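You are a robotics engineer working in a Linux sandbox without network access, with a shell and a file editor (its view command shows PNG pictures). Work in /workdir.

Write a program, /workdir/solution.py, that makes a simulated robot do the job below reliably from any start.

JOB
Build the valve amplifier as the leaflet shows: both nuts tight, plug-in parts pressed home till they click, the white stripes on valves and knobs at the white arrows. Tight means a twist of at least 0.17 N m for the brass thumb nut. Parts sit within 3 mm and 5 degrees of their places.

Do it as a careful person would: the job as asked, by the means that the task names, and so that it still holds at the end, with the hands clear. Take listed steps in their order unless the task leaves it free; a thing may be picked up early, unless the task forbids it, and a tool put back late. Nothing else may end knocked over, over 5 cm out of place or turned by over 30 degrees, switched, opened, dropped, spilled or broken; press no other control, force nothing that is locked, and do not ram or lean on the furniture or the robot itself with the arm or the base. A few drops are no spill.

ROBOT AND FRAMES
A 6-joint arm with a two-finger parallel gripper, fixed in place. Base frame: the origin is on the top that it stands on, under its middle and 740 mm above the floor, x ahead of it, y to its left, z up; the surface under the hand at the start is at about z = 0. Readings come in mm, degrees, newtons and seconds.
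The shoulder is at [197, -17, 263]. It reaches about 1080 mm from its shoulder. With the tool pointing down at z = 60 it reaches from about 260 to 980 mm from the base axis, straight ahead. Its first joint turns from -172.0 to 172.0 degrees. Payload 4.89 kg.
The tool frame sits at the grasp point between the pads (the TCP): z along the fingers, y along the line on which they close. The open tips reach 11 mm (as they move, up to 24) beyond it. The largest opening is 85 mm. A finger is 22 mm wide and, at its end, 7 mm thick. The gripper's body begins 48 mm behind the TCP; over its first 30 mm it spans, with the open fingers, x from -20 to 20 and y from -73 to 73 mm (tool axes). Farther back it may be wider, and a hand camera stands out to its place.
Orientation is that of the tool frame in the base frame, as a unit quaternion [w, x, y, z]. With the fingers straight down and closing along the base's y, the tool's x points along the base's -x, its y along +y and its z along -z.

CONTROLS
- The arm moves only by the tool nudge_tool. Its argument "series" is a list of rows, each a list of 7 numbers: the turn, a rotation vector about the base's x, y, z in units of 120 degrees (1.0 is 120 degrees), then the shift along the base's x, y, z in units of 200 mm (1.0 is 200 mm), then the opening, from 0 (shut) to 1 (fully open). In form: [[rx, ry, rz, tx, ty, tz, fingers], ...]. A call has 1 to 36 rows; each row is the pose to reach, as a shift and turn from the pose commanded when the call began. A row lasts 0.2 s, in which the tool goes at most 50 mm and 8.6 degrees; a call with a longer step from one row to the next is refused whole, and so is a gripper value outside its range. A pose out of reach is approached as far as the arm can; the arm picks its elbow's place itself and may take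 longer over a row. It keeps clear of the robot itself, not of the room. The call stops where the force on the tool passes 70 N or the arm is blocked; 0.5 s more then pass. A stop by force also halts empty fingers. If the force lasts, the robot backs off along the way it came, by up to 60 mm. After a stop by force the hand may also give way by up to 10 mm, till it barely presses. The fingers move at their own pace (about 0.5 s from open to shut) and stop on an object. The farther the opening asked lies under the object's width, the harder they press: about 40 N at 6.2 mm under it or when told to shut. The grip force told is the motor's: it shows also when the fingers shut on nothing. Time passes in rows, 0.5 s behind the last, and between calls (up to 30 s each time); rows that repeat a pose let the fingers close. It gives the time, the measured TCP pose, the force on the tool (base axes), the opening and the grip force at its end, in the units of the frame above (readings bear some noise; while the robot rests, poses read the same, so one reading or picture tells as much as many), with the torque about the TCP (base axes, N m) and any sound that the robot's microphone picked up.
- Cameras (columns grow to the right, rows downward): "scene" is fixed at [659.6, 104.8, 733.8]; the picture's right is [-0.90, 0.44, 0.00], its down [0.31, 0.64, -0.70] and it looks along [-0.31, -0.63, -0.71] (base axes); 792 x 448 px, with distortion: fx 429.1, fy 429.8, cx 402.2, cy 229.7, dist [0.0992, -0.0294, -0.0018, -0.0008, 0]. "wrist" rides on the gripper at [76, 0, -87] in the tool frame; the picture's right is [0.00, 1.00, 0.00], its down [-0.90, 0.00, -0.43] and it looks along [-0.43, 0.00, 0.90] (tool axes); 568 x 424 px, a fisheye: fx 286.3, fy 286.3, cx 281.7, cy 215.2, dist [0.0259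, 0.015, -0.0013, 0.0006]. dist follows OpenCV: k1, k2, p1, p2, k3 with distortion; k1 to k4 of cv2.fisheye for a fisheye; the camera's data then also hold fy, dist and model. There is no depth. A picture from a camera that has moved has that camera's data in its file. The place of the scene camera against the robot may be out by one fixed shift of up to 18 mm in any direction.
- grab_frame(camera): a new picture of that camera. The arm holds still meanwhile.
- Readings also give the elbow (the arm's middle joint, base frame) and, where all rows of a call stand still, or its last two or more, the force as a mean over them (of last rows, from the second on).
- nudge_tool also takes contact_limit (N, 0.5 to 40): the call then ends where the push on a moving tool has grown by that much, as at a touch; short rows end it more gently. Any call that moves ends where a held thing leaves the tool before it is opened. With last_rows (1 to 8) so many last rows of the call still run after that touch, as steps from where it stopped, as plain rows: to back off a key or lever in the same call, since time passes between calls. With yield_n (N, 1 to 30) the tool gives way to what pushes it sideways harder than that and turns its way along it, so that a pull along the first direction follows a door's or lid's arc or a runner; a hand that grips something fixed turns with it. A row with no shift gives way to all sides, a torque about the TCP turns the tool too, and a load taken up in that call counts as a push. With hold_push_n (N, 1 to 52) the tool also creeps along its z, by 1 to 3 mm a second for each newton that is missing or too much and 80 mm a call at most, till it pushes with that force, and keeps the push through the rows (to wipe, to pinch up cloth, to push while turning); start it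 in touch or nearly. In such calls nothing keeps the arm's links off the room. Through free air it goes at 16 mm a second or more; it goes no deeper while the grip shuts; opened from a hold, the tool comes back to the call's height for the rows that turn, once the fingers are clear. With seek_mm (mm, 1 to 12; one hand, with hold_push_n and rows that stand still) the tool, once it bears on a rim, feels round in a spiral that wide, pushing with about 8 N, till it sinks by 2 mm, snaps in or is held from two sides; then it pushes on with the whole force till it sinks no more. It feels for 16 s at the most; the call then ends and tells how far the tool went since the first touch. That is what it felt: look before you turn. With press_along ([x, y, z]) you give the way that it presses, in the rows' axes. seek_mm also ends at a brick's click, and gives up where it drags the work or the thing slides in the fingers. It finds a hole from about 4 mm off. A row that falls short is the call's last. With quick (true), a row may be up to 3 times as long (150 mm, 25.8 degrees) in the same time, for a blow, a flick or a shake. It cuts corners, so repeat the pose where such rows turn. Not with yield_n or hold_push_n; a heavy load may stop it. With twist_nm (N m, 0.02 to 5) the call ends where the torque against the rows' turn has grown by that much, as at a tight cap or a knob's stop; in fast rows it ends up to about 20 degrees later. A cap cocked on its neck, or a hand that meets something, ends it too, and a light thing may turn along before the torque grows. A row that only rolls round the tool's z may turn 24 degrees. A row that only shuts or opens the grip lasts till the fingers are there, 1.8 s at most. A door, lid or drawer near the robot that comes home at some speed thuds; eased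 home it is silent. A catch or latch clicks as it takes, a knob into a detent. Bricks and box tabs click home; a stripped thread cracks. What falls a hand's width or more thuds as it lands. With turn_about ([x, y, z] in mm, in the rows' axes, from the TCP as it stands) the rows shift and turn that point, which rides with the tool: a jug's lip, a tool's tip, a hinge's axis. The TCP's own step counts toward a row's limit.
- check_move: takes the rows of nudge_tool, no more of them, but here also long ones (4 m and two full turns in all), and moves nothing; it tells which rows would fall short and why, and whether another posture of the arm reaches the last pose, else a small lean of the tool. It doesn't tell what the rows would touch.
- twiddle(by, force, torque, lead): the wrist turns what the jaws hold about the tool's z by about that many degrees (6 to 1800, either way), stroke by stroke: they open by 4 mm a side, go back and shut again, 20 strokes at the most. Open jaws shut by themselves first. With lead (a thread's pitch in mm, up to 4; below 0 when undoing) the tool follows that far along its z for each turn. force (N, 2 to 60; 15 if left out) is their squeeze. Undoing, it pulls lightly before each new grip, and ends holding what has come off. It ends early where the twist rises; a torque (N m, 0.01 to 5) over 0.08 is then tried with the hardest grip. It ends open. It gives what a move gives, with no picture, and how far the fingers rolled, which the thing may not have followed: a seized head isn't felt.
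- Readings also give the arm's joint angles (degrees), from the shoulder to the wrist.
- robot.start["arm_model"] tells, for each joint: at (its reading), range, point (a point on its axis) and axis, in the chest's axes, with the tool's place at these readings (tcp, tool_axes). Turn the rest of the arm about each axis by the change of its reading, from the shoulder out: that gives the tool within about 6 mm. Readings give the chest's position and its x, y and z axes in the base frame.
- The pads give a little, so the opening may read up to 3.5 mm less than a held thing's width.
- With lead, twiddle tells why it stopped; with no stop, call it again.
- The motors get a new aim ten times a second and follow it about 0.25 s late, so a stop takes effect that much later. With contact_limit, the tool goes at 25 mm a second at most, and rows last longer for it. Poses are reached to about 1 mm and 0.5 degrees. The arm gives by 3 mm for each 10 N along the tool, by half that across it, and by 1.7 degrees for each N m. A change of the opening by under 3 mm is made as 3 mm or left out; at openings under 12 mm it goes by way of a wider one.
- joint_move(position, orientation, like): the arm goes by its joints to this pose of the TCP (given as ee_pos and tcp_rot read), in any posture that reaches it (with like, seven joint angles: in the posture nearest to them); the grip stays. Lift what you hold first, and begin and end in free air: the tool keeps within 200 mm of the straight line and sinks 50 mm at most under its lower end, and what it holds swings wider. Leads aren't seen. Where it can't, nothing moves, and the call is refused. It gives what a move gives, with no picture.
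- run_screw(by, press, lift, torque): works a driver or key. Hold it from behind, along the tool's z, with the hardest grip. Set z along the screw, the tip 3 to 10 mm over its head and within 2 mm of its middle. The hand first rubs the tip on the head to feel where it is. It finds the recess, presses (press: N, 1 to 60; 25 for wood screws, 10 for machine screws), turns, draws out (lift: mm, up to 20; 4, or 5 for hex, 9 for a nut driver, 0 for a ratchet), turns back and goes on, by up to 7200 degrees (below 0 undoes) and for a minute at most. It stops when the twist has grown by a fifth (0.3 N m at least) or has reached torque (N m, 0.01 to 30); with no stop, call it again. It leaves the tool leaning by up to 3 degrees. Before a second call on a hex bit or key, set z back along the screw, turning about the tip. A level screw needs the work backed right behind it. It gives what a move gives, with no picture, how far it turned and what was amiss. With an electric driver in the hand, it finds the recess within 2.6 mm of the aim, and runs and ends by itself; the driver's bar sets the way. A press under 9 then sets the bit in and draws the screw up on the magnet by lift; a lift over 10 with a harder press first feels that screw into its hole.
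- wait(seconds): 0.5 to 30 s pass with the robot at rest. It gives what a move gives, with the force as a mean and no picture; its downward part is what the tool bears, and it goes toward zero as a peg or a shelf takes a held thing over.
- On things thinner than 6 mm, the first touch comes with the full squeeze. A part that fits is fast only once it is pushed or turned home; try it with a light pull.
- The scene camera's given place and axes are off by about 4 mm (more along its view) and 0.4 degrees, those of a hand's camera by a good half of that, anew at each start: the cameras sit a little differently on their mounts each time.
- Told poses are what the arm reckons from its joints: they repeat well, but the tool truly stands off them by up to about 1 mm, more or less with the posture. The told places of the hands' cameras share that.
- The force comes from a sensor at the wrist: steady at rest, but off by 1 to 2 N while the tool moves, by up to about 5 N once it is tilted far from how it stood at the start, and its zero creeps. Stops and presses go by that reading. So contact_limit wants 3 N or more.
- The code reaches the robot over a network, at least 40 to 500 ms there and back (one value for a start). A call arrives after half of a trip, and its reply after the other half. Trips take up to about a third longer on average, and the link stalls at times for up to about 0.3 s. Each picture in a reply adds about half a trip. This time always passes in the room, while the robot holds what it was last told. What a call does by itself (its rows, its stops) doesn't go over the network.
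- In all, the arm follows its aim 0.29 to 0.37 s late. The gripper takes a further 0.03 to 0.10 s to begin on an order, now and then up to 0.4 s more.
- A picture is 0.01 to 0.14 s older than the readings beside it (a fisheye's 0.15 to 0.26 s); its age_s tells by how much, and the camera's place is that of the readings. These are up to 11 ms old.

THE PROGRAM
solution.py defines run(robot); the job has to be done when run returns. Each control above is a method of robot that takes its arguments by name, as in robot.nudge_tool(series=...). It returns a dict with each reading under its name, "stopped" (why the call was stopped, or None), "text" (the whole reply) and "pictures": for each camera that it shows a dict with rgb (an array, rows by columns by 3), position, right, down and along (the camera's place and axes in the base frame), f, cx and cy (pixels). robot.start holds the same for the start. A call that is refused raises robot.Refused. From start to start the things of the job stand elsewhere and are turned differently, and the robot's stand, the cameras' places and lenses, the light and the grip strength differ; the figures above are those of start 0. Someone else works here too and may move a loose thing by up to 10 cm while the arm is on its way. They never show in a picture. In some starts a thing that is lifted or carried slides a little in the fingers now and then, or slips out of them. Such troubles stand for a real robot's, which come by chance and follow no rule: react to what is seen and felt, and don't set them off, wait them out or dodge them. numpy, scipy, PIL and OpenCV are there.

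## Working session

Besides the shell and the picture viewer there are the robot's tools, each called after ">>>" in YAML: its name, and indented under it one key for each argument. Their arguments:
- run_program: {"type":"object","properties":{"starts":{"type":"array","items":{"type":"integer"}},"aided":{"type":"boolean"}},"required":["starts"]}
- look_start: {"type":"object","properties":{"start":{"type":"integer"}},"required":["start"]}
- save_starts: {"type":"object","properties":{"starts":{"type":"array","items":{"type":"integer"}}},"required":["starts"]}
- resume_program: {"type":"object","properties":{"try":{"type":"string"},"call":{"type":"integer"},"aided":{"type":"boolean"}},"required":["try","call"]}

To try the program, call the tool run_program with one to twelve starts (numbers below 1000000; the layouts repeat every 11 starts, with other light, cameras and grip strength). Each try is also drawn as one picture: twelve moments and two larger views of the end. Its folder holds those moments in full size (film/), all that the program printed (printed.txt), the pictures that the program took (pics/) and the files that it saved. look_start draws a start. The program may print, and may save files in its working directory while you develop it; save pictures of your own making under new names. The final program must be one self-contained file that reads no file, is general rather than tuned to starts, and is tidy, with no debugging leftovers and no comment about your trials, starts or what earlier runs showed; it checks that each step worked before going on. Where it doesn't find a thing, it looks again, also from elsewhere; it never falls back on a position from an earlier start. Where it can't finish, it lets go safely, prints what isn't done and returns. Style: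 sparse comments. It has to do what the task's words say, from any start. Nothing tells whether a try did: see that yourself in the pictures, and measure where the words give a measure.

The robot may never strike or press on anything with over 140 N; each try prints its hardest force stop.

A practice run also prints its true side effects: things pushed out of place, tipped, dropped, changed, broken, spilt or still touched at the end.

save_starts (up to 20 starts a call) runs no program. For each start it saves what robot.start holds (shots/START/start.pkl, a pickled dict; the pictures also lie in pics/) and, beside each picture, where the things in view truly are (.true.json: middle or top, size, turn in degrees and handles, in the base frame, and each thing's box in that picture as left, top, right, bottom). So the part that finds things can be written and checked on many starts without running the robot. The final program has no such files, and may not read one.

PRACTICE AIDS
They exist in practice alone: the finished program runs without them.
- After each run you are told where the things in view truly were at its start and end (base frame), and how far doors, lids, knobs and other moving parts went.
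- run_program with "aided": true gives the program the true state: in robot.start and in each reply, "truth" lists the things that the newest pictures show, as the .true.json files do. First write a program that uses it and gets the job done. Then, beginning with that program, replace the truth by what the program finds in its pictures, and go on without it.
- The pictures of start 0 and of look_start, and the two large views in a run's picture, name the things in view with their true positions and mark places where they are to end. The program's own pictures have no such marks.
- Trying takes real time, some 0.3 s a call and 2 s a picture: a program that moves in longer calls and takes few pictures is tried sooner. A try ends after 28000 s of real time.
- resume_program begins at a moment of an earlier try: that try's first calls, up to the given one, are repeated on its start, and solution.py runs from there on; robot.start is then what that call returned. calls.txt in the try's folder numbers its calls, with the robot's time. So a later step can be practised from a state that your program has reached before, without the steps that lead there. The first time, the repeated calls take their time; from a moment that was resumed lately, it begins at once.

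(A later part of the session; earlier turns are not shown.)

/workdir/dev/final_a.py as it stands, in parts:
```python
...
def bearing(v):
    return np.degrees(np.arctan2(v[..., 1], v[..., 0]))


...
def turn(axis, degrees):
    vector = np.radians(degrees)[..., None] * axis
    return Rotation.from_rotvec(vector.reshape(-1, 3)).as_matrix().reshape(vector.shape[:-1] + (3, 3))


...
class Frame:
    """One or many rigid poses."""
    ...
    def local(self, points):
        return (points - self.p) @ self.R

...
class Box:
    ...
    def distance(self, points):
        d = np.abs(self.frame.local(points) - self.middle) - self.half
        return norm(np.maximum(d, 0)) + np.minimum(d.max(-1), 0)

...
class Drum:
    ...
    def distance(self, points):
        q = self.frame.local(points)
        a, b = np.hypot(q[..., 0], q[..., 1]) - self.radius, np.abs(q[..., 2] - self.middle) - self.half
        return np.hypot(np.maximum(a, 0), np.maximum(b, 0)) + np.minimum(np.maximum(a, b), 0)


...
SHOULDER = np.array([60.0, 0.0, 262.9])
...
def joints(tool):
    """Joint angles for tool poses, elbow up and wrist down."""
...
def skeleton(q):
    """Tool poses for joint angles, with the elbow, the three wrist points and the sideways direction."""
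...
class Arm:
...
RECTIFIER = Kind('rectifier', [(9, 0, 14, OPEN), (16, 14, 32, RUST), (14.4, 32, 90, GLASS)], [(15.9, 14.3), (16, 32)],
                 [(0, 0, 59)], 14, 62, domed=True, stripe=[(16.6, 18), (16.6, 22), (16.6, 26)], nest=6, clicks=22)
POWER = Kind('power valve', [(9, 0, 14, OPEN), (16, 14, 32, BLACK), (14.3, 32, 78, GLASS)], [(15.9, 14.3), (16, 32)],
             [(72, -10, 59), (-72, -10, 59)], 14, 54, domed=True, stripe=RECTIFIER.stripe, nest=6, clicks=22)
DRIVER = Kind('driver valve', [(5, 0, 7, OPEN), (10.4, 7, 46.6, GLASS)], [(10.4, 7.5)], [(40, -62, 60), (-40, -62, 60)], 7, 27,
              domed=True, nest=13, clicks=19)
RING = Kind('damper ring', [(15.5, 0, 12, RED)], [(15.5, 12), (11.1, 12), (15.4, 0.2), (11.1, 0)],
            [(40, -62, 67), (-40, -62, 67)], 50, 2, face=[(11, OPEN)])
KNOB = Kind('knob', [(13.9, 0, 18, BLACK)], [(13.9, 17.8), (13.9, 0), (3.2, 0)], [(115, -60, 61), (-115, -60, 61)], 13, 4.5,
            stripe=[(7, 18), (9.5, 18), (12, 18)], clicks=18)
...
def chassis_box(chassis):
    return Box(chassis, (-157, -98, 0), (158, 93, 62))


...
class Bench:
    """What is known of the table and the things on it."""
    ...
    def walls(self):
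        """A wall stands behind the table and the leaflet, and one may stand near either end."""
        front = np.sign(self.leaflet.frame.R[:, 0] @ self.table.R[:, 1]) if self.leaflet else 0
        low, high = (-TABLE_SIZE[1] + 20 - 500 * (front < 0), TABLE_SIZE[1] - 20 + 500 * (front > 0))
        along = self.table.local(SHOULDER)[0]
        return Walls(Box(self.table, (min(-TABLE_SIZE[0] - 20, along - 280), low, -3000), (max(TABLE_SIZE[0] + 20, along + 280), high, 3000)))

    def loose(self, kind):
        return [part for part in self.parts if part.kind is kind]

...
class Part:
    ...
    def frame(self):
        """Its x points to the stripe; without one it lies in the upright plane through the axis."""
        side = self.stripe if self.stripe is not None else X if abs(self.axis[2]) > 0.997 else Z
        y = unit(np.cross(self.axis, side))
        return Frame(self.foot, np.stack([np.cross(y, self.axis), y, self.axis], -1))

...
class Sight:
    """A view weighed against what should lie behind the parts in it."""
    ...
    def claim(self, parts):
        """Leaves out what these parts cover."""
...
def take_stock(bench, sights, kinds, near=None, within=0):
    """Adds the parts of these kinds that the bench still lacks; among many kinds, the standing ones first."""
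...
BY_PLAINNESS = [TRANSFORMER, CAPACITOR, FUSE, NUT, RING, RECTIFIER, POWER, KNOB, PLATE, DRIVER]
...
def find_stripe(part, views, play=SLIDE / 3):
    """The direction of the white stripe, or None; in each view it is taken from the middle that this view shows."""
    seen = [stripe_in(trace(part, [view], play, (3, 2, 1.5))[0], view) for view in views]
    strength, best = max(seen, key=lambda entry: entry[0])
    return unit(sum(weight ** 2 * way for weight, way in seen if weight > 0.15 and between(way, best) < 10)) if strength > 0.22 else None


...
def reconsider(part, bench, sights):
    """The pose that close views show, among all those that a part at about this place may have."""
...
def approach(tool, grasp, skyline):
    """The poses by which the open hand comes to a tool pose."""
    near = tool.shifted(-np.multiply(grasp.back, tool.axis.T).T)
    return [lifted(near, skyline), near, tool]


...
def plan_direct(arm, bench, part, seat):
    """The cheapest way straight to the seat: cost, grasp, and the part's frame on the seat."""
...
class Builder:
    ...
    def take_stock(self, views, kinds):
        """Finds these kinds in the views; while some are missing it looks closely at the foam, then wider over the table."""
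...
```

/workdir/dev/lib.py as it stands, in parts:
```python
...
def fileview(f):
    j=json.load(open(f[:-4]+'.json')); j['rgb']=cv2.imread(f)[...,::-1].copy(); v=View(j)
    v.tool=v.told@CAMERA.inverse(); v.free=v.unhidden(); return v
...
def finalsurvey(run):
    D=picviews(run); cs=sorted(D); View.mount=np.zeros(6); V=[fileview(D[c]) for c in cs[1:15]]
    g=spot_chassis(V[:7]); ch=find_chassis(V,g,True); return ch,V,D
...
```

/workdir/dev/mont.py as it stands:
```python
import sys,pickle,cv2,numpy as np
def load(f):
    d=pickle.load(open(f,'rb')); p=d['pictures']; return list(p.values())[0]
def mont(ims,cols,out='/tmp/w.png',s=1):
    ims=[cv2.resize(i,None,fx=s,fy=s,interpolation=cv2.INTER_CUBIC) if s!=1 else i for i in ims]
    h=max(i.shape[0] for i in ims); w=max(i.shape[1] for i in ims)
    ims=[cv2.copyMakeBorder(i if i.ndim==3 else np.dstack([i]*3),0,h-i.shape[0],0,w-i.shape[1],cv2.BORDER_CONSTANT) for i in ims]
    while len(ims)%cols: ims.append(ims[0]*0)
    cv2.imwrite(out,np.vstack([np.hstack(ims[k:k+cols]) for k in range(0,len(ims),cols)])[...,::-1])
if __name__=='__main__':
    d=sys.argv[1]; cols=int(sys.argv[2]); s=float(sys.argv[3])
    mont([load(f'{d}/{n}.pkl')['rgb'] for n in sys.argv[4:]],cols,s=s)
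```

```bash
cd /workdir; cat src/i_find.py src/j_measure.py
```

```text
# ---------------------------------------------------------------- finding parts

class Part:
    def __init__(self, kind, foot, axis=Z, score=0.0, stripe=None):
        self.kind, self.foot, self.axis, self.score = kind, np.array(foot, float), np.array(axis, float), score
        self.stripe, self.awkward = stripe, False

    def moved(self, by):
        return Part(self.kind, by.world(self.foot), by.R @ self.axis, self.score, None if self.stripe is None else by.R @ self.stripe)

    def reversed(self):
        return Part(self.kind, self.foot + self.axis * self.kind.length, -self.axis, self.score)

    @property
    def middle(self):
        return self.foot + self.axis * self.kind.length / 2

    @property
    def upright(self):
        return self.axis[2] > 0.99999

    @property
    def level(self):
        return abs(self.axis[2]) > 0.99999

    @property
    def frame(self):
        """Its x points to the stripe; without one it lies in the upright plane through the axis."""
        side = self.stripe if self.stripe is not None else X if abs(self.axis[2]) > 0.997 else Z
        y = unit(np.cross(self.axis, side))
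        return Frame(self.foot, np.stack([np.cross(y, self.axis), y, self.axis], -1))

    def solids(self):
        kind = self.kind
        return [Drum(self.frame, r, low, kind.length if i == len(kind.drums) - 1 else high) for i, (r, low, high, _) in enumerate(kind.drums)]


class Sight:
    """A view weighed against what should lie behind the parts in it."""

    def __init__(self, view, bench):
        self.view, self.eye, self.open = view, view.eye.p, view.free
        self.logs = Layer(np.log(view.smooth() + 25), 3.2, 5.65)
        rows, cols = view.free.shape
        rays = view.rays(np.stack(np.meshgrid(np.arange(0.5, cols, 2), np.arange(0.5, rows, 2)), -1))
        to_table = np.where(rays[..., 2] < -0.05, -self.eye[2] / np.minimum(rays[..., 2], -0.05), 9000)
        hits = np.array([to_table] + [block.hit_by(self.eye, rays) for block in bench.blocks()])
        points = self.eye + rays * hits.min(0)[..., None]
        table = (hits.argmin(0) == 0) & (bench.inland(points) > 0)
        dark, foam = hits.argmin(0) == 2, np.zeros_like(table)
        if bench.foam:
            dark |= hits.argmin(0) == len(hits) - 1
            foam = (hits.argmin(0) == len(hits) - 1) & (points[..., 2] > 19.9) & (norm(points[..., None, :] - bench.foam.world(NESTS)).min(-1) > 11)

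        def full(image):
            return cv2.resize(np.float32(image), (cols, rows), interpolation=cv2.INTER_NEAREST)

        self.depth = np.uint16(cv2.dilate(full(hits.min(0)), None) + 0.5)
        table, foam, dark = [cv2.erode(full(mask), np.ones((7, 7))) > 0 for mask in (table, foam, dark)]
        self.plain, tone = np.uint8(table | dark), tones(view) - bench.tone
        like = {paint: likeness(tone, paint) for paint in PAINTS}
        ground = np.select([table, foam, dark], [np.maximum(like[TABLE], like[SHADE]), like[FOAM], np.maximum(like[FOAM], like[BLACK])],
                           np.max([like[paint] for paint in (TABLE, SHADE, FOAM, BLACK, GLASS, STEEL, RUST, WHITE)], 0))
        for metal in (STEEL, BRASS):
            like[metal] = np.maximum(like[metal], np.where(tone[..., 0] > 0.08, like[WHITE], -99))
        self.odds = {paint: Layer(like[paint] - np.maximum(ground, 2.5), -3, 3) for paint in range(BLACK, WHITE)}

    def claim(self, parts):
        """Leaves out what these parts cover."""
        self.open = self.view.free.copy()
        ring = heading(np.arange(0, 360, 30.0))
        for part in parts:
            for solid in part.solids():
                rims = [(solid.radius + 1) * ring + (solid.middle + end * solid.half) * Z for end in (-1, 1)]
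                points = solid.frame.world(np.concatenate(rims))
                if (self.view.eye.local(points)[:, 2] > 10).all():
                    cv2.fillConvexPoly(self.open, cv2.convexHull(np.int32(np.round(self.view.project(points)))), 0)

    def shows(self, points, pixels):
        return sample(self.open, pixels) * (norm(points - self.eye) < sample(self.depth, pixels) + 6)


def match(kind, feet, axes, sights, samples=96, edges=True):
    """How well parts at these poses explain the colours and the edges in the pictures."""
    if kind.skin is None:
        kind.prepare()
    sums = np.zeros((4, len(feet)))
    middles = feet + axes * kind.length / 2
    for sight in sights:
        view = sight.view
        centre = view.project(middles)
        i = np.nonzero((np.abs(centre - view.K[:2, 2]) < view.K[:2, 2] + 15).all(-1))[0]
        if not len(i):
            continue
        weight = np.minimum(300 / norm(middles[i] - sight.eye), 1.5) ** 2
        frames, eyes, index = facing(kind, feet[i], axes[i], sight.eye)
        if samples:
            points, paints = frames.world(kind.skin[0][index, :samples]), kind.skin[1][index, :samples]
            pixels = view.project(points)
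            shown = sight.shows(points, pixels)
            odds = sum((paints == paint) * sight.odds[paint].at(pixels) for paint in np.unique(paints))
            sums[:2, i] += weight * [(odds * shown).mean(1), (shown * (0.4 + 0.6 * sample(sight.plain, pixels))).mean(1)]
        if edges:
            points, tangents, _ = kind.outline(eyes)
            points, ahead = frames.world(points), frames.world(points + 0.1 * tangents)
            pixels = view.project(points)
            shown = sight.shows(points, pixels) * kind.shown[index] / kind.shown[index].sum(1, keepdims=True)
            along = 0.8 * unit(view.project(ahead) - pixels)
            across, lengthwise = [norm(sight.logs.at(pixels + d) - sight.logs.at(pixels - d)) for d in (along[..., ::-1] * [1, -1], along)]
            sums[2:, i] += weight * [(np.log((across + 0.06) / (0.7 * lengthwise + 0.06)) * shown).sum(1), shown.sum(1)]
    return sums[0] / (sums[1] + 0.15), sums[2] / (sums[3] + 0.15)


def rating(part, sights):
    colour, edge = match(part.kind, part.foot[None], part.axis[None], sights)
    return colour[0] + 3 * edge[0]


def climb(rate, starts, spreads, rounds, tries):
    """Random hill climbing from several starts at once; `rate` scores rows of parameters."""
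    rng, best = np.random.default_rng(0), np.array(starts, float)
    for k in range(rounds):
        steps = rng.standard_normal((len(best), tries // 2, best.shape[1])) * spreads * 0.72 ** k
        trials = best[:, None] + np.concatenate([steps, -steps, 0 * steps[:, :1]], 1)
        scores = rate(trials.reshape(-1, best.shape[1])).reshape(len(best), -1)
        order = np.argsort(-scores, 1)[:, :3]
        best = np.einsum('k,nkd->nd', [0.6, 0.25, 0.15], np.take_along_axis(trials, order[..., None], 1))
    return best, rate(best)


def unsupported(kind, feet, axes, bench):
    """How far parts at these poses float above what could bear them, or sink into it."""
    lying = np.sqrt(np.maximum(1 - axes[:, 2] ** 2, 0))
    gaps = [feet[:, 2] + axes[:, 2] * z - r * lying for r, low, high, _ in kind.drums for z in (low, high)]
    if kind.domed:
        gaps.append(feet[:, 2] + axes[:, 2] * kind.drums[-1][2] - kind.drums[-1][0])
    radius = min(kind.drums[-1][0], kind.length / 2)
    core = feet + axes * np.linspace(radius, kind.length - radius, 4)[:, None, None]
    gaps += [block.distance(core).min(0) - radius for block in bench.blocks()]
    return np.abs(np.min(gaps, 0))


def refine(parts, bench, sights, spread, free, rounds=8):
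    """Fits parts of one kind to the pictures: sliding them level, or with all their freedom."""
    kind = parts[0].kind

    def posed(rows):
        axes = unit(rows[:, 3:] / kind.length * 2)
        return rows[:, :3] - axes * kind.length / 2, axes

    def rate(rows):
        colour, edge = match(kind, *posed(rows), sights, 48)
        return colour + 3 * edge - (0.15 * np.maximum(unsupported(kind, *posed(rows), bench) - 2, 0) if free else 0)

    spreads = spread * (np.array([1, 1, 1, 1.2, 1.2, 1.2]) if free else np.array([1, 1, 0, 0, 0, 0]))
    rows, scores = climb(rate, [np.r_[part.middle, part.axis * kind.length / 2] for part in parts], spreads, rounds, 36 if free else 14)
    return [Part(kind, foot, axis, score) for foot, axis, score in zip(*posed(rows), scores)]


def rests(kind, bench, toppled):
    """The ways in which a part may rest: tilt, height of its middle, and the cells where it may."""
    cells, half = bench.cells, kind.length / 2
    over_chassis = chassis_box(bench.chassis).distance(cells + 30 * Z) < 0
    foam = bench.foam_box().distance(cells + 10 * Z) if bench.foam else np.full(cells.shape[:2], 999)
    table = (bench.margin > 0) & ~over_chassis & (foam > 0) & bench.in_reach(cells) & (PEDESTAL.distance(cells) > 0)
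    ways = [(0, half, table)] + [(0, half + 20, foam < 0)] * (not kind.domed)
    if toppled:
        ways += [(90, kind.radius - 1, table), (90, kind.radius + 19, foam < 0)]
        if not kind.domed and kind not in TWO_WAY:
            ways += [(180, half, table), (180, half + 20, foam < 0)]
        if kind.length > 2 * kind.radius:
            near = (foam < 0) | table & ((foam < 50) | (chassis_box(bench.chassis).distance(cells + 30 * Z) < 50))
            ways += [(t, half * np.cos(np.radians(t)) + 0.6 * kind.radius * np.sin(np.radians(t)), near) for t in (45, 70)]
    return ways


def leaders(scores, points, count):
    """The indices of the best scores, with no more than a sixth of them from one patch of the table."""
    order = np.argsort(-scores)
    patches = np.round(points[order, :2] / 60) @ [1, 1000]
    grouped, rank = np.argsort(patches, kind='stable'), np.zeros(len(order), int)
    rank[grouped] = np.arange(len(order)) - np.searchsorted(patches[grouped], patches[grouped])
    return order[rank < count // 6][:count]


def search(kind, bench, sights, near=None, within=0, toppled=False):
    """The likeliest poses of a part of that kind, best first."""
    paints = [drum[3] for drum in kind.drums if drum[3] != OPEN] + [paint for _, paint in kind.face if paint == STEEL]
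    hints = [np.any([sight.odds[paint].above(0.3) for paint in paints], 0) * sight.open for sight in sights]
    area = np.ones(bench.margin.shape, bool) if near is None else norm(bench.cells[..., :2] - near[:2]) < within
    middles, axes = [], []
    if kind.nest and bench.foam:
        middles.append(bench.foam.world(NESTS) + (kind.nest - 20 + kind.length / 2) * Z)
        middles[0] = middles[0][np.ones(6, bool) if near is None else norm(middles[0][:, :2] - near[:2]) < within]
        axes.append(np.tile(Z, (len(middles[0]), 1)))
    for tilt, height, allowed in rests(kind, bench, toppled):
        share, allowed = np.zeros(area.shape, np.float32), allowed & area
        if allowed.any():
            share[allowed] = mean_over([sight.view for sight in sights], hints, bench.cells[allowed] + height * Z)[0]
        if kind is RING:
            share = cv2.dilate(share, np.ones((7, 7)))
        allowed = allowed & (share > (0.35 if tilt % 180 else 0.3))
        spots = bench.cells[allowed][leaders(share[allowed], bench.cells[allowed], 900)] + height * Z
        ways = turn(Z, np.arange(0, 360, 15.0)) @ turn(Y, float(tilt)) @ Z if tilt % 180 else [Z * (1 - tilt / 90)]
        middles.append(np.repeat(spots, len(ways), 0))
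        axes.append(np.tile(ways, (len(spots), 1)))
    middles, axes = np.concatenate(middles), np.concatenate(axes)
    for samples in (10, 48):
        if not len(middles):
            return []
        batches = np.array_split(np.arange(len(axes)), 1 + len(axes) * samples // 50000)
        scores = np.hstack([match(kind, middles[i] - axes[i] * kind.length / 2, axes[i], sights, samples, samples > 10) for i in batches])
        order = leaders(scores[0] + 1.5 * scores[1] + 0.3 * (np.abs(axes[:, 2]) > 0.99), middles, 2400)
        middles, axes = middles[order], axes[order]
    seeds = []
    for middle, axis in zip(middles, axes):
        if len(seeds) < 8 and all(norm(middle - seed.middle) > 20 or axis @ seed.axis < 0.6 for seed in seeds):
            seeds.append(Part(kind, middle - axis * kind.length / 2, axis))
    found = []
    for free in (False, True):
        group = [seed for seed in seeds if seed.level != free]
        found += refine(group, bench, sights, 3, free) if group else []
    return sorted(found, key=oddness)


def oddness(part):
    """Ranks poses: a tilted one has to fit the pictures better than a level one, and a nearly level one far better."""
    return -part.score + 0.1 * (part.axis[2] < 0) + (not part.level) * (0.4 + 0.5 * (abs(part.axis[2]) > 0.9))


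def tell_apart(part, sights):
    """The rectifier and a power valve differ only in their bases and lengths."""
    if part.kind not in (RECTIFIER, POWER):
        return part
    return max([Part(kind, part.foot, part.axis, part.score, part.stripe) for kind in (RECTIFIER, POWER)], key=lambda twin: rating(twin, sights))


def take_stock(bench, sights, kinds, near=None, within=0):
    """Adds the parts of these kinds that the bench still lacks; among many kinds, the standing ones first."""
    for toppled, kind in [(False, kind) for kind in kinds if len(kinds) > 1] + [(True, kind) for kind in kinds]:
        while bench.lacks(kind):
            for sight in sights:
                sight.claim(bench.parts + bench.fitted)
            found = search(kind, bench, sights, near, within, toppled or kind.domed)
            found = [tell_apart(part, sights) for part in found if part.score > LIKELY]
            found = [part for part in found if bench.lacks(part.kind)
                     and not any(part.kind is ghost.kind and norm(part.middle - ghost.middle) < 12 for ghost in bench.ghosts)]
            if not found:
                break
            bench.parts.append(found[0])


BY_PLAINNESS = [TRANSFORMER, CAPACITOR, FUSE, NUT, RING, RECTIFIER, POWER, KNOB, PLATE, DRIVER]
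LIKELY = 2.4


# ---------------------------------------------------------------- measuring a part

SLIDE, TUMBLE = np.array([5.0, 5, 0, 0, 0, 0]), np.array([5, 5, 3, 5, 5, 5])


def trace(part, views, spreads, reaches, axes=np.eye(3)):
    """Fits a part to its edges; `spreads` tell how far it may shift along and tip about the axes. Also gives the share that fits."""
    kind, state = part.kind, np.zeros(6)
    pivot = part.foot + part.axis * min(kind.tips + 8, kind.length)

    def motion(state):
        R = Rotation.from_rotvec(axes @ (state * spreads)[3:], degrees=True).as_matrix()
        return Frame(pivot + axes @ (state * spreads)[:3] - R @ pivot, R)

    def misfit(state):
        by = motion(state)
        errors = np.concatenate([dot(view.project(by.world(p)) - pixels, normals) for view, p, pixels, normals in edges]) / scale
        return np.r_[np.sign(errors) * np.sqrt(np.log1p(errors ** 2)), 2 * state]

    for reach in reaches:
        by, edges, total, scale = motion(state), [], 1, 0.2 + 0.15 * reach
        now = part.moved(by)
        for view in views:
            frames, eyes, _ = facing(kind, now.foot[None], now.axis[None], view.eye.p)
            points, tangents, shown = [column[0] for column in kind.outline(eyes, 48)]
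            shown = shown & ~kind.hidden(points, eyes[0])
            points = frames[0].world(points[shown])
            pixels, normals, found = find_edges(view, points, tangents[shown] @ frames.R[0].T, reach)
            total += sample(view.free, pixels).sum()
            edges.append((view, by.local(points[found]), pixels[found], normals[found]))
        fit = least_squares(misfit, state, max_nfev=15)
        state = fit.x
    return part.moved(motion(state)), (np.abs(fit.fun[:-6]) < 1).sum() / total


def stripe_in(part, view):
    """How plainly this view shows the white stripe, and its direction."""
    frame, angles = part.frame, np.arange(0, 360, 1.0)
    ring, white, ridges = heading(angles) @ frame.R.T, np.log(view.smooth().min(-1) + 15), []
    for radius, height in part.kind.stripe:
        points = np.array([frame.p + height * frame.axis + radius * (turn(frame.axis, k * 200 / radius) @ ring.T).T for k in (0, -1, 1)])
        levels = sample(white, view.project(points))
        ridges.append((levels[0] - levels[1:].max(0)) * (levels.min(0) > 0))
    sight = unit(view.eye.p - frame.p - 20 * frame.axis)
    if part.kind.domed:
        plain = np.clip((ring @ unit(sight - frame.axis * (sight @ frame.axis)) - 0.3) / 0.5, 0, 1) * (between(sight, frame.axis) > 24)
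    else:
        plain = sight @ frame.axis > 0.15
    strength = np.min(ridges, 0) * plain
    level = np.mean(ridges, 0) * (np.abs(wrap(angles - strength.argmax())) < 14)
    way = unit(np.maximum(level - 0.3 * level.max(), 0) @ ring)
    return strength.max(), way if part.kind.domed else stripe_run(part, view, way)


def stripe_run(part, view, way):
    """The direction of a stripe on a flat top, by a line through its middle."""
    radii, offsets = np.arange(3, 12.1, 0.5), np.arange(-3, 3.01, 0.1)
    for _ in range(2):
        across = np.cross(part.axis, way)
        points = part.foot + part.kind.length * part.axis + radii[:, None, None] * way + offsets[:, None] * across
        levels = sample(view.smooth().min(-1), view.project(points))
        weights = np.maximum(levels - (levels.max(1) + np.percentile(levels, 25, 1))[:, None] / 2, 0)
        way = unit(way + across * np.polyfit(radii, weights @ offsets / (weights.sum(1) + 1e-6), 1)[0])
    return way


def find_stripe(part, views, play=SLIDE / 3):
    """The direction of the white stripe, or None; in each view it is taken from the middle that this view shows."""
    seen = [stripe_in(trace(part, [view], play, (3, 2, 1.5))[0], view) for view in views]
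    strength, best = max(seen, key=lambda entry: entry[0])
    return unit(sum(weight ** 2 * way for weight, way in seen if weight > 0.15 and between(way, best) < 10)) if strength > 0.22 else None


def held_stripe(part, view):
    """The stripe of a part in the hand, by what is known and by this view, which is believed where they differ plainly."""
    seen = find_stripe(part, [view], SLIDE / (10 if part.kind.domed else 3))
    log('   stripe seen', None if seen is None else wrap(bearing(seen) - bearing(part.stripe)))  #dbg
    if seen is None or between(seen, part.stripe) > 35:
        return part.stripe
    return seen if between(seen, part.stripe) > 3.5 * part.kind.domed else unit(part.stripe + seen)


def face_evidence(part, views):
    """From -1 to 1: whether a knob's top shows the stripe, and whether a nut's top or a plate's underside is plain."""
    side = -1 if part.kind is PLATE else 1
    views = [view for view in views if side * unit(view.eye.p - part.middle) @ part.axis > 0.25]
    if not views or part.kind not in (KNOB, NUT, PLATE):
        return 0.0
    if part.kind is KNOB:
        return np.clip(max(stripe_in(part, view)[0] for view in views) / 0.15 - 1, -1, 1)
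    radii, height = (np.arange(5.5, 9.6), NUT.length) if part.kind is NUT else (np.arange(5.5, 16, 2), 0)
    face = part.frame.world(height * Z + radii[:, None, None] * heading(np.arange(0, 360, 12.0)))
    levels = [np.log(sample(view.smooth(), view.project(face)).mean(-1) + 25) for view in views]
    busy = max(np.percentile(np.abs(np.diff(level, axis=0)), 90) for level in levels)
    log('   busy', busy)  #dbg
    return np.clip(2 - busy / 0.03, -1, 1)


def reconsider(part, bench, sights):
    """The pose that close views show, among all those that a part at about this place may have."""
    part = tell_apart(refine([part], bench, sights, 2.5, not part.level)[0], sights)
    kind, views = part.kind, [sight.view for sight in sights]
    found = search(kind, bench, sights, part.middle, 25, True) + refine([part], bench, sights, 1.5, True)
    level = sorted([rival for rival in [part, *found] if rival.level], key=oddness)[:1]
    tilted = sorted([rival for rival in found if abs(rival.axis[2]) < 0.985], key=oddness)[:1]
    rivals = level + tilted
    if kind not in TWO_WAY:
        rivals += [refine([rival.reversed()], bench, sights, 2, not rival.level)[0] for rival in rivals if not (kind.domed and rival.level)]

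    def judged(rival):
        rival, share = trace(rival, views, SLIDE if rival.level else TUMBLE, (3, 1.5))
        rival.score, floating = rating(rival, sights), unsupported(kind, rival.foot[None], rival.axis[None], bench)[0]
        doubt = 0.2 * max(floating - 2, 0) * (not rival.level) - face_evidence(rival, views)
        log('   rival', rival.axis, rival.score, share, doubt, oddness(rival) - 4 * share + doubt)  #dbg
        return oddness(rival) - 4 * share + doubt, rival

    part = min(map(judged, rivals), key=lambda entry: entry[0])[1] if rivals else part
    return part.reversed() if kind in TWO_WAY and part.axis[2] < 0 else part


def trace_held(held, view):
    """The held part in the tool frame as the view shows it: slid down, or else a little off to the side, and perhaps turned."""
    part, across = held.moved(view.tool), view.tool.R[:, 1]
    axes = np.stack([np.cross(across, Z), across, Z], -1)
    fits = [trace(part.moved(Frame(-drop * Z)), [view], np.array([0.01, 1, 3, 0.1, 1, 0.01]), (4, 2, 1.5), axes) for drop in (0, 3, 6, 9)]
    slid, _ = max(fits, key=lambda fit: fit[1] + 0.08 * (fit is fits[0]))
    if (part.middle - slid.middle)[2] > 1.6:
        part.foot += (slid.middle - part.middle) * Z
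    else:
        part.foot += (trace(part, [view], np.array([1, 1, 0.01, 0.01, 0.01, 0.01]), (3, 1.5), axes)[0].middle - part.middle) / 2
    if part.stripe is not None:
        part.stripe = held_stripe(part, view)
    return part.moved(view.tool.inverse())
```

```bash
cd /workdir; cat dev/lib.py dev/z_dev.py dev/sub.py dev/x_subset.py; cat /tmp/s2.py; ls; ls tries 2>/dev/null | tail -15
```

```text
import pickle,glob,json,sys,time,os
for f in sorted(glob.glob('/workdir/src/[a-y]_*.py')): exec(compile(open(f).read(),f,'exec'))
np.set_printoptions(suppress=True,linewidth=200,precision=2)
sys.path.insert(0,'/workdir/dev')
from mont import mont
def shot(k): return pickle.load(open(f'/workdir/shots/{k}/start.pkl','rb'))
def truth(k):
    T=[]
    for f in glob.glob(f'/workdir/shots/*/pics/*.true.json'):
        if int(f.split('/')[3])%11==k%11:
            for t in json.load(open(f))['things']:
                if not any(u['name']==t['name'] and norm(np.subtract(u['centre'],t['centre']))<8 for u in T): T.append(t)
    return T
def survey(k):
    f=sorted(glob.glob(f'/workdir/runs/01[01]_start{k}/survey.pkl'))[-1]; st,out=pickle.load(open(f,'rb'))
    T=[]
    for tr in [st['truth']]+[o[4] for o in out]:
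        for t in tr:
            if not any(u['name']==t['name'] and norm(np.subtract(u['centre'],t['centre']))<8 for u in T): T.append(t)
    return st,[View(o[0],Frame(o[1],o[2]),o[3]) for o in out],T
def oldview(run,n):
    d=pickle.load(open(f'/workdir/runs/{run}/{n}.pkl','rb'))
    return View(d['pictures']['wrist'],Frame(*d['ee']) if 'ee' in d else None,d.get('opening',85))
def crop(v,P,mm,size=260,gamma=0.7):
    P=np.array(P,float); w=unit(P-v.eye.p); a=unit(np.cross(v.eye.R[:,1],w)); b=np.cross(w,a); t=np.linspace(-mm,mm,size)
    m=v.project(P+t[None,:,None]*a+t[:,None,None]*b).astype(np.float32)
    im=(255*(cv2.remap(v.rgb,m,None,cv2.INTER_CUBIC)/255)**gamma).astype(np.uint8)
    def to(Q):
        d=unit(np.asarray(Q)-v.eye.p); q=v.eye.p+d*(dot(P-v.eye.p,w)/(d@w))[...,None]-P
        return (np.stack([q@a,q@b],-1)/mm+1)*(size-1)/2
    return im,to
KN={'ring t':TRANSFORMER,'clamp ':PLATE,'brass ':NUT,'fuse c':FUSE,'blue c':CAPACITOR,'rectif':RECTIFIER,'power ':POWER,'driver':DRIVER,'red da':RING,'black ':KNOB}
def chassis_of(k):
    p,R,m=pickle.load(open('/workdir/dev/chassis.pkl','rb'))[k]; View.mount=m; return Frame(p,R)
def unpack(t):
    rgb,p,R,K,dist,tp,tR,op=t
    return View(dict(rgb=rgb,position=p,right=R[:,0],down=R[:,1],along=R[:,2],f=K[0,0],fy=K[1,1],cx=K[0,2],cy=K[1,2],dist=dist,model='fisheye'),Frame(tp,tR),op)
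def draw(v,p,mm=None,size=300,dots=True):
    k=p.kind; im,to=crop(v,p.middle,mm or np.hypot(k.length/2,k.radius)+4,size); fr,e,_=facing(k,p.foot[None],p.axis[None],v.eye.p); pts,_,sh=[c[0] for c in k.outline(e,48)]
    if dots:
        for q in to(fr[0].world(pts[sh&~k.hidden(pts,e[0])])): cv2.circle(im,np.int32(q*8).tolist(),6,(255,0,255),-1,cv2.LINE_AA,3)
    return im
def runview(run,call):
    L=json.load(open(f'/workdir/runs/{run}/looks.json')); l=min(L,key=lambda l:abs(l['call']-call))
    fs=sorted(glob.glob(f'/workdir/runs/{run}/pics/*_wrist.png'),key=lambda f:int(os.path.basename(f).split('_')[0]))[1:]
    f=fs[L.index(l)]; j=json.load(open(f[:-4]+'.json')); j['rgb']=cv2.imread(f)[...,::-1].copy()
    p,q,o=l['last']; View.mount=np.array(l['mount'])
    v=View(j,Frame(p,Rotation.from_quat([*q[1:],q[0]]).as_matrix()),o); v.truth=l['truth']; v.file=f
    return v
def runsurvey(run,n=14):
    L=json.load(open(f'/workdir/runs/{run}/looks.json'))
    V=[runview(run,l['call']) for l in L[1:1+n]]; View.mount=np.array(L[n+1]['mount'])
    f=f'/workdir/runs/{run}/log.txt'; f=f if os.path.exists(f) else f'/workdir/runs/{run}/printed.txt'
    import re; line=[l for l in open(f) if re.search(r'#\d+ chassis \[',l)][0]; x=[float(t) for t in re.findall(r'-?\d+\.\d*',line.split('chassis')[1])]
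    return Frame([x[0],x[1],0],turn(Z,x[3])),V
def picviews(run):
    """call number -> View for a run of the final build"""
    calls=[int(l.split()[0]) for l in open(f'/workdir/runs/{run}/calls.txt') if 'grab_frame' in l]
    fs=sorted(glob.glob(f'/workdir/runs/{run}/pics/*_wrist.png'),key=lambda f:int(os.path.basename(f).split('_')[0]))[1:]
    return dict(zip(calls,fs))
def fileview(f):
    j=json.load(open(f[:-4]+'.json')); j['rgb']=cv2.imread(f)[...,::-1].copy(); v=View(j)
    v.tool=v.told@CAMERA.inverse(); v.free=v.unhidden(); return v
def label(im,t):
    im=np.ascontiguousarray(im); cv2.putText(im,str(t),(4,16),0,0.5,(0,255,255),1,cv2.LINE_AA); return im
def finalsurvey(run):
    D=picviews(run); cs=sorted(D); View.mount=np.zeros(6); V=[fileview(D[c]) for c in cs[1:15]]
    g=spot_chassis(V[:7]); ch=find_chassis(V,g,True); return ch,V,D
def saved(run):
    b,m,V=pickle.load(open(f'/tmp/sv_{run}.pkl','rb')); View.mount=m; return b,[unpack(t) for t in V]
RUNS=[os.path.basename(f)[3:-4] for f in sorted(glob.glob('/tmp/sv_*.pkl'))]


import json, traceback, time, pickle
np.set_printoptions(suppress=True, precision=2, linewidth=200)
DEV = dict(clock=0, truth=None, n=0, looks=[], calls=0, sb=0)
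def log(*a):
    DEV['sb'] += a[0] == 'SETBACK' if isinstance(a[0], str) else 0
    print(f"{DEV['clock']:.0f}s #{DEV['calls']}", *[f'{x:.2f}' if isinstance(x, (float, np.floating)) else x for x in a], file=open('log.txt', 'a'))
def show(p):
    s = f"<{p.kind.name[:5]} {p.middle.round(1)} s{p.score:.1f}" + ('' if p.upright else f' ax{p.axis.round(2)}')
    T = [t for t in DEV['truth'] or [] if p.kind.name.split()[0][:5] in t['name'] and (p.kind is not TRANSFORMER or 'transf' in t['name'])]
    if T:
        t = min(T, key=lambda t: norm(p.middle - t['centre'])); d = t['centre'] - p.middle
        if norm(d) < 25: s += f" T{d.round(1)}" + (f" y{t['yaw'] - 90:.0f}" if p.kind.stripe else '') + (f" t{t['tilt']}" if t['tilt'] else '')
    return s + '>'
class Spy:
    def __init__(s, r): s.r = r; s.start = r.start; s.Refused = r.Refused
    def __getattr__(s, n):
        def f(**k):
            assert DEV['calls'] < 1150 and DEV['sb'] < 9, 'dev cap'
            d = getattr(s.r, n)(**k); DEV['calls'] += 1
            DEV['clock'] = d.get('clock', DEV['clock']); DEV['gf'] = d.get('gripper_force')
            if n == 'grab_frame':
                DEV['truth'] = d.get('truth')
                DEV['looks'].append(dict(call=DEV['calls'], p=d.get('ee_pos'), q=d.get('tcp_rot'), o=d.get('opening'), truth=d.get('truth'), mount=View.mount.tolist(), last=DEV.get('last')))
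            elif 'ee_pos' in d: DEV['last'] = (d['ee_pos'], d['tcp_rot'], d['opening'])
            if n == 'check_move' and 'would fall short' in d['text']: log('check:', d['text'][:200])
            if d.get('heard') and d['heard'] != 'snap': log('HEARD', d['heard'])
            return d
        return f
_run = run
def run(robot):
    DEV['truth'] = robot.start.get('truth')
    try: _run(Spy(robot))
    except Exception: log(traceback.format_exc()); print('CRASH')
    json.dump(DEV['looks'], open('looks.json', 'w'), default=lambda x: np.asarray(x).tolist())
    log('END cpu', time.process_time())
def sub(f,pairs):
    s=open('/workdir/src/'+f).read()
    for a,b in pairs:
        assert a in s,(f,a)
        s=s.replace(a,b)
    open('/workdir/src/'+f,'w').write(s)
def span(f,a,b,new):
    s=open('/workdir/src/'+f).read(); i=s.index(a); j=s.index(b,i) if b else len(s)
    open('/workdir/src/'+f,'w').write(s[:i]+new+s[j:])

def _run(robot):
    b = Builder(robot); b.get_bearings()
    key = min(SUBSETS, key=lambda p: norm(np.subtract(p, b.bench.chassis.p[:2])))
    for kind, i, off in SUBSETS[key]:
        real = b.lower
        def lower(place, gap):
            view = real(place, gap)
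            if off and place.p[2] > 30: b.held = b.held.moved(Frame(b.held.foot, turn(b.held.axis, float(off))) @ Frame(-b.held.foot))
            return view
        b.lower = lower
        if off > 10:
            press = b.press_in_line
            b.press_in_line = lambda seat: (b.press(seat), press(seat))
        try: b.fit(kind, kind.seats[i])
        except Setback as e: log('GAVE UP', e)
        b.lower = real; b.__dict__.pop('press_in_line', None)
    b.stand_clear()
SUBSETS = {(548, 317): [(FUSE, 0, 0), (KNOB, 0, 12)], (412, -522): [(POWER, 0, 0), (POWER, 1, 12)],
           (627, 142): [(TRANSFORMER, 0, 0), (PLATE, 0, 0), (NUT, 0, 0)], (300, -553): [(RECTIFIER, 0, 8), (DRIVER, 0, 0), (RING, 0, 0), (KNOB, 0, 8)]}
exec(open('/workdir/dev/lib.py').read())
D=picviews('025_start106'); L={int(l.split()[0]):l.split()[1:] for l in open('/workdir/runs/025_start106/calls.txt')}
prev=0
for c in sorted(D):
    if 40<c<400:
        v=fileview(D[c]); print(c,L[c][0],''.join(L[k][2][0] for k in range(prev+1,c)),v.tool.p.round(),v.tool.axis.round(2),joints(v.tool).round())
    prev=c
dev
mk.sh
pics
runs
shots
solution.py
src
start0
```

```bash
cd /workdir; cat runs/025_start106/printed.txt; sed -n 385,440p runs/025_start106/calls.txt | cut -c1-220; ls runs/025_start106; sed -i 's/40<c<400/380<c<460/' /tmp/s2.py; python3 /tmp/s2.py
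```

```text
Trying again: the arm fell short (stopped in row 5: the arm was blocked (upper arm on something outside); the commanded pose is now the measured one).
Trying again: the arm fell short (stopped in row 5: the arm was blocked (upper arm on something outside); the commanded pose is now the measured one).
385 1032.9 s nudge_tool
386 1033.2 s grab_frame
387 1036.5 s nudge_tool
388 1037.0 s grab_frame
389 1042.4 s nudge_tool
390 1042.8 s grab_frame
391 1047.6 s nudge_tool
392 1047.9 s grab_frame
393 1051.4 s check_move
394 1055.8 s nudge_tool
395 1057.7 s nudge_tool
396 1058.0 s grab_frame
397 1059.6 s nudge_tool
398 1061.0 s nudge_tool
399 1064.5 s nudge_tool
400 1065.9 s nudge_tool
401 1067.3 s nudge_tool
402 1069.0 s nudge_tool
403 1070.8 s nudge_tool
404 1072.9 s nudge_tool
405 1078.0 s nudge_tool
406 1080.1 s nudge_tool
407 1082.5 s nudge_tool
408 1082.8 s grab_frame
409 1086.6 s nudge_tool
410 1088.3 s nudge_tool
411 1090.3 s nudge_tool
412 1092.3 s nudge_tool
413 1094.7 s nudge_tool
414 1095.1 s grab_frame
415 1100.2 s nudge_tool
416 1102.3 s nudge_tool
417 1102.7 s grab_frame
418 1105.2 s nudge_tool
419 1105.5 s grab_frame
420 1111.0 s nudge_tool
421 1111.4 s grab_frame
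422 1116.5 s nudge_tool
423 1120.9 s nudge_tool
424 1121.2 s grab_frame
425 1124.5 s nudge_tool
426 1124.8 s grab_frame
427 1130.4 s nudge_tool
428 1130.7 s grab_frame
429 1135.5 s nudge_tool
430 1135.9 s grab_frame
431 1140.2 s check_move
432 1143.9 s nudge_tool
433 1145.7 s nudge_tool
434 1147.2 s nudge_tool
435 1148.4 s nudge_tool
436 1149.6 s nudge_tool
437 1152.8 s nudge_tool
438 1153.2 s grab_frame
439 1158.7 s nudge_tool
440 1159.0 s grab_frame
calls.txt
film
film.png
pics
printed.txt
solution.py
382 1022.9 n [586. 493. 202.] [-0.07 -0.01 -1.  ] [  32.   38.   74.  108.   88. -163.]
384 1028.7 n [486. 424. 188.] [ 0.19  0.19 -0.96] [ 30.  19. 115. 149.  86. -14.]
386 1033.2 n [504. 553. 188.] [ 0.14 -0.24 -0.96] [ 46.  39.  75. 110. 105. 106.]
388 1037.0 n [564. 548. 142.] [ 0.02 -0.07 -1.  ] [ 38.  44.  74. 116.  94. 113.]
390 1042.8 n [564. 530. 141.] [ 0.02  0.06 -1.  ] [ 35.  40.  82. 125.  88. -40.]
392 1047.9 n [576. 536. 142.] [-0.06  0.02 -1.  ] [  35.   44.   74.  115.   87. -130.]
396 1058.0 cnn [577. 565.  82.] [-0.17 -0.44 -0.88] [ 41.  67.  37.  79. 103. -25.]
408 1082.8 nnnnnnnnnnn [542. 494.  72.] [ 0.23 -0.85 -0.48] [ 49.  66.  51.  71. 137. 145.]
414 1095.1 nnnnn [561. 540. 164.] [-0.12 -0.45 -0.88] [ 42.  56.  46.  78. 105. 149.]
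417 1102.7 nn [494. 452. 164.] [ 0.4   0.23 -0.88] [ 35.  25. 118. 171.  92.   4.]
419 1105.5 n [508. 460. 202.] [ 0.06  0.04 -1.  ] [ 34.  25.  97. 127.  90.   4.]
421 1111.4 n [628. 482. 188.] [-0.27 -0.   -0.96] [  28.   47.   59.   92.   83. -153.]
424 1121.2 nn [523. 562. 189.] [ 0.07 -0.27 -0.96] [ 44.  43.  67. 102. 104. 120.]
426 1124.8 n [599. 531. 142.] [-0.   -0.07 -1.  ] [ 35.  46.  70. 113.  93. 126.]
428 1130.7 n [595. 514. 142.] [ 0.03  0.06 -1.  ] [ 33.  41.  81. 125.  88. -27.]
430 1135.9 n [609. 518. 142.] [-0.06  0.03 -1.  ] [  32.   45.   72.  115.   87. -118.]
438 1153.2 cnnnnnn [599. 513. 141.] [ 0.    0.07 -1.  ] [ 32.  42.  79. 123.  87. -58.]
440 1159.0 n [596. 530. 141.] [ 0.04 -0.06 -1.  ] [ 36.  45.  73. 117.  94.  96.]
442 1163.6 n [606. 529. 142.] [-0.04 -0.05 -1.  ] [ 34.  47.  68. 111.  91. 169.]
451 1185.5 cnnnnnnn [597. 513. 141.] [ 0.01  0.07 -1.  ] [ 32.  42.  80. 124.  87. -42.]
453 1191.4 n [597. 532. 142.] [ 0.02 -0.07 -1.  ] [ 36.  45.  71. 115.  94. 111.]
455 1195.5 n [607. 529. 142.] [-0.05 -0.04 -1.  ] [ 34.  47.  68. 111.  91. 169.]
```

```bash
cd /workdir; ls runs/025_start106/film; cat > /tmp/s3.py <<'E'
exec(open('/workdir/dev/lib.py').read())
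log=lambda *a:None
ch,V,D=finalsurvey('025_start106')
b=Bench(ch,V)
print(ch.p, b.table.p, bearing(b.table.R[:,0]), b.leaflet and (b.leaflet.frame.p,b.leaflet.frame.R,b.leaflet.middle,b.leaflet.half))
w=b.walls().rooms[0]; print(w.middle,w.half, b.table.local(SHOULDER))
pickle.dump((b,),open('/tmp/b106.pkl','wb'))
for q in ([41,67,37,79,103,-25],[49,66,51,71,137,145],[42,56,46,78,105,149]):
    t,el,f,s,th,side=skeleton(np.array(q,float))
    for k in (0,.25,.5,.75,1):
        p=SHOULDER+138*side+(el-SHOULDER)*k
        print(q,k,p.round(),[round(float(o.distance(p))) for o in [b.walls(),b.leaflet,chassis_box(ch)] ])
E
python3 /tmp/s3.py
```

```text
00_0s.png
01_37s.png
02_101s.png
03_161s.png
04_230s.png
05_324s.png
06_547s.png
07_837s.png
08_1088s.png
09_1340s.png
10_1566s.png
11_1805s.png
[624.84 142.25   0.  ] [465.68 241.01   0.  ] 45.00000000000001 (array([ 95.04, -54.87,   0.  ]), array([[ 0.75,  0.5 , -0.43],
       [-0.43,  0.87,  0.25],
       [ 0.5 ,  0.  ,  0.87]]), array([-14.  , 446.63, 152.  ]), array([ 16.  , 221.04, 152.  ]))
[ -33.64 -250.      0.  ] [ 703.64  680.   3000.  ] [-457.28  116.44  262.9 ]
[41, 67, 37, 79, 103, -25] 0 [-31. 104. 263.] [176, 152, 542]
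[41, 67, 37, 79, 103, -25] 0.25 [ 43. 168. 304.] [183, 71, 484]
[41, 67, 37, 79, 103, -25] 0.5 [117. 232. 346.] [190, 86, 445]
[41, 67, 37, 79, 103, -25] 0.75 [191. 297. 387.] [196, 136, 428]
[41, 67, 37, 79, 103, -25] 1 [265. 361. 429.] [203, 187, 438]
[49, 66, 51, 71, 137, 145] 0 [-44.  91. 263.] [176, 171, 557]
[49, 66, 51, 71, 137, 145] 0.25 [ 20. 164. 306.] [169, 88, 506]
[49, 66, 51, 71, 137, 145] 0.5 [ 83. 237. 349.] [162, 85, 473]
[49, 66, 51, 71, 137, 145] 0.75 [147. 310. 393.] [156, 129, 463]
[49, 66, 51, 71, 137, 145] 1 [211. 384. 436.] [149, 174, 478]
[42, 56, 46, 78, 105, 149] 0 [-32. 103. 263.] [176, 154, 544]
[42, 56, 46, 78, 105, 149] 0.25 [ 33. 161. 322.] [180, 91, 503]
[42, 56, 46, 78, 105, 149] 0.5 [ 99. 220. 382.] [185, 118, 482]
[42, 56, 46, 78, 105, 149] 0.75 [164. 279. 441.] [190, 182, 484]
[42, 56, 46, 78, 105, 149] 1 [230. 338. 501.] [194, 246, 509]
```

View /workdir/runs/025_start106/film.png

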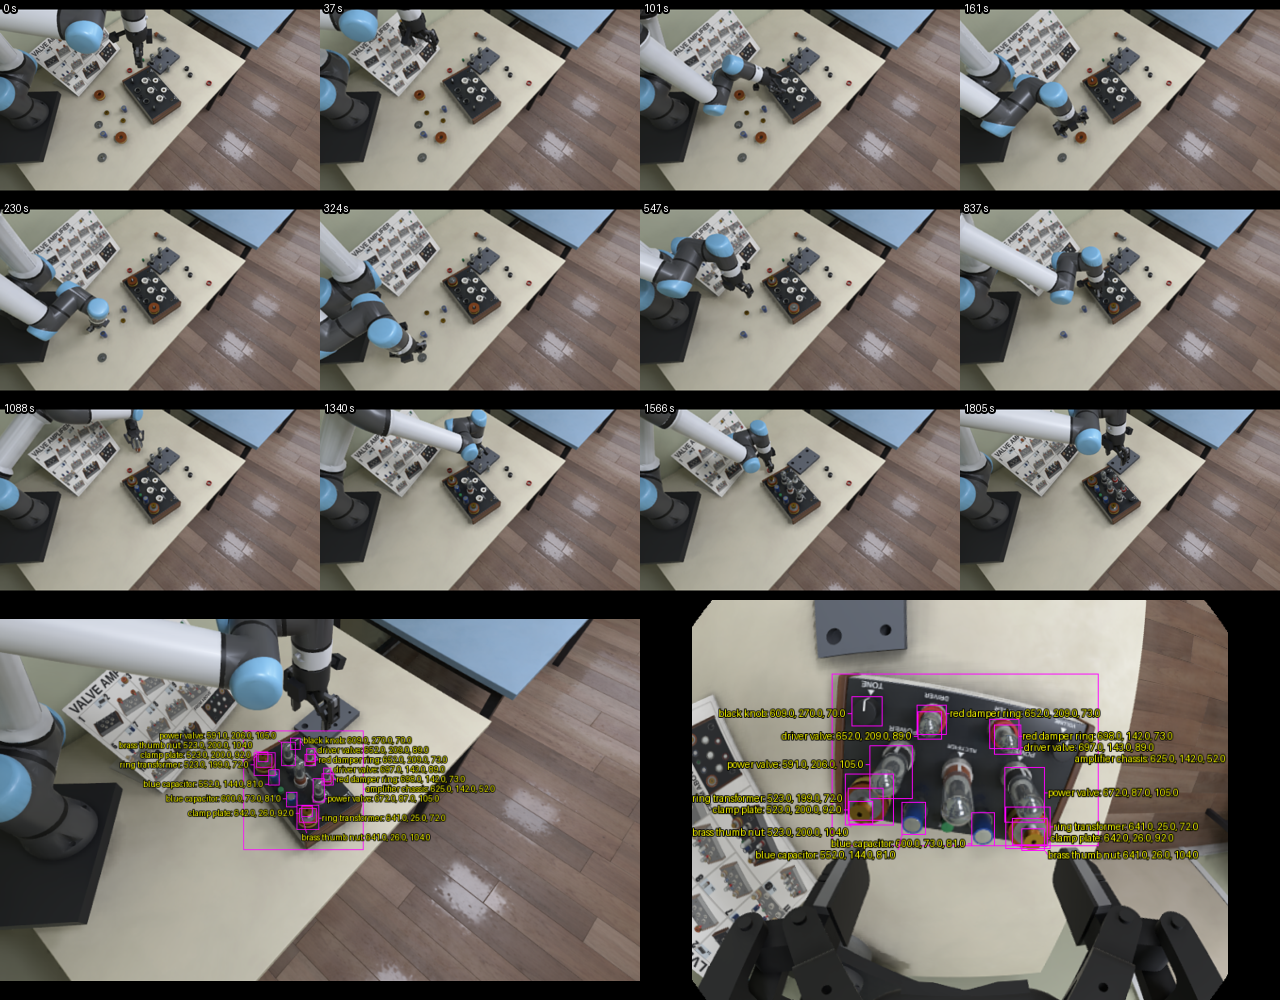

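```bash
cd /workdir; cat > /tmp/s4.py <<'E'
exec(open('/workdir/dev/lib.py').read())
log=lambda *a:None
ch,V,D=finalsurvey('025_start106')
b=Bench(ch,V)
take_stock(b,[Sight(v,b) for v in V],BY_PLAINNESS)
b.parts=[p for p in b.parts if p.kind in (POWER,DRIVER,RING,KNOB)]
views=[fileview(D[c]) for c in (417,419,421,424)]
S=[Sight(v,b) for v in views]
for s in S: s.claim(b.parts)
take_stock(b,S,[RECTIFIER]); p=b.loose(RECTIFIER)[0]; p=reconsider(p,b,S); p.stripe=find_stripe(p,views); print(p.foot,p.axis,p.stripe)
class A:
    failed=[]
    shunned=Arm.shunned
a=A()
for _ in range(3):
    c,g,pl=plan_direct(a,b,p,ch@Frame(RECTIFIER.seats[0],turn(Z,-90.)))
    print(c,g.rows)
    for pose in approach(p.frame@g.tools,g,128):
        q=joints(pose); t,el,f,s,th,side=skeleton(q)
        print(pose.p.round(),q.round(),[round(float(b.leaflet.distance(SHOULDER+138*side+(el-SHOULDER)*k))) for k in np.arange(0,1.01,.1)])
    a.failed.append(approach(p.frame@g.tools,g,128)[1])
E
python3 /tmp/s4.py
```

```text
[610.4  471.3   16.09] [-0.23  0.97 -0.01] [0.06 0.03 1.  ]Traceback (most recent call last):
  File "/tmp/s4.py", line 17, in <module>
    print(c,g.rows)
            ^^^^^^
AttributeError: 'NoneType' object has no attribute 'rows'
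```

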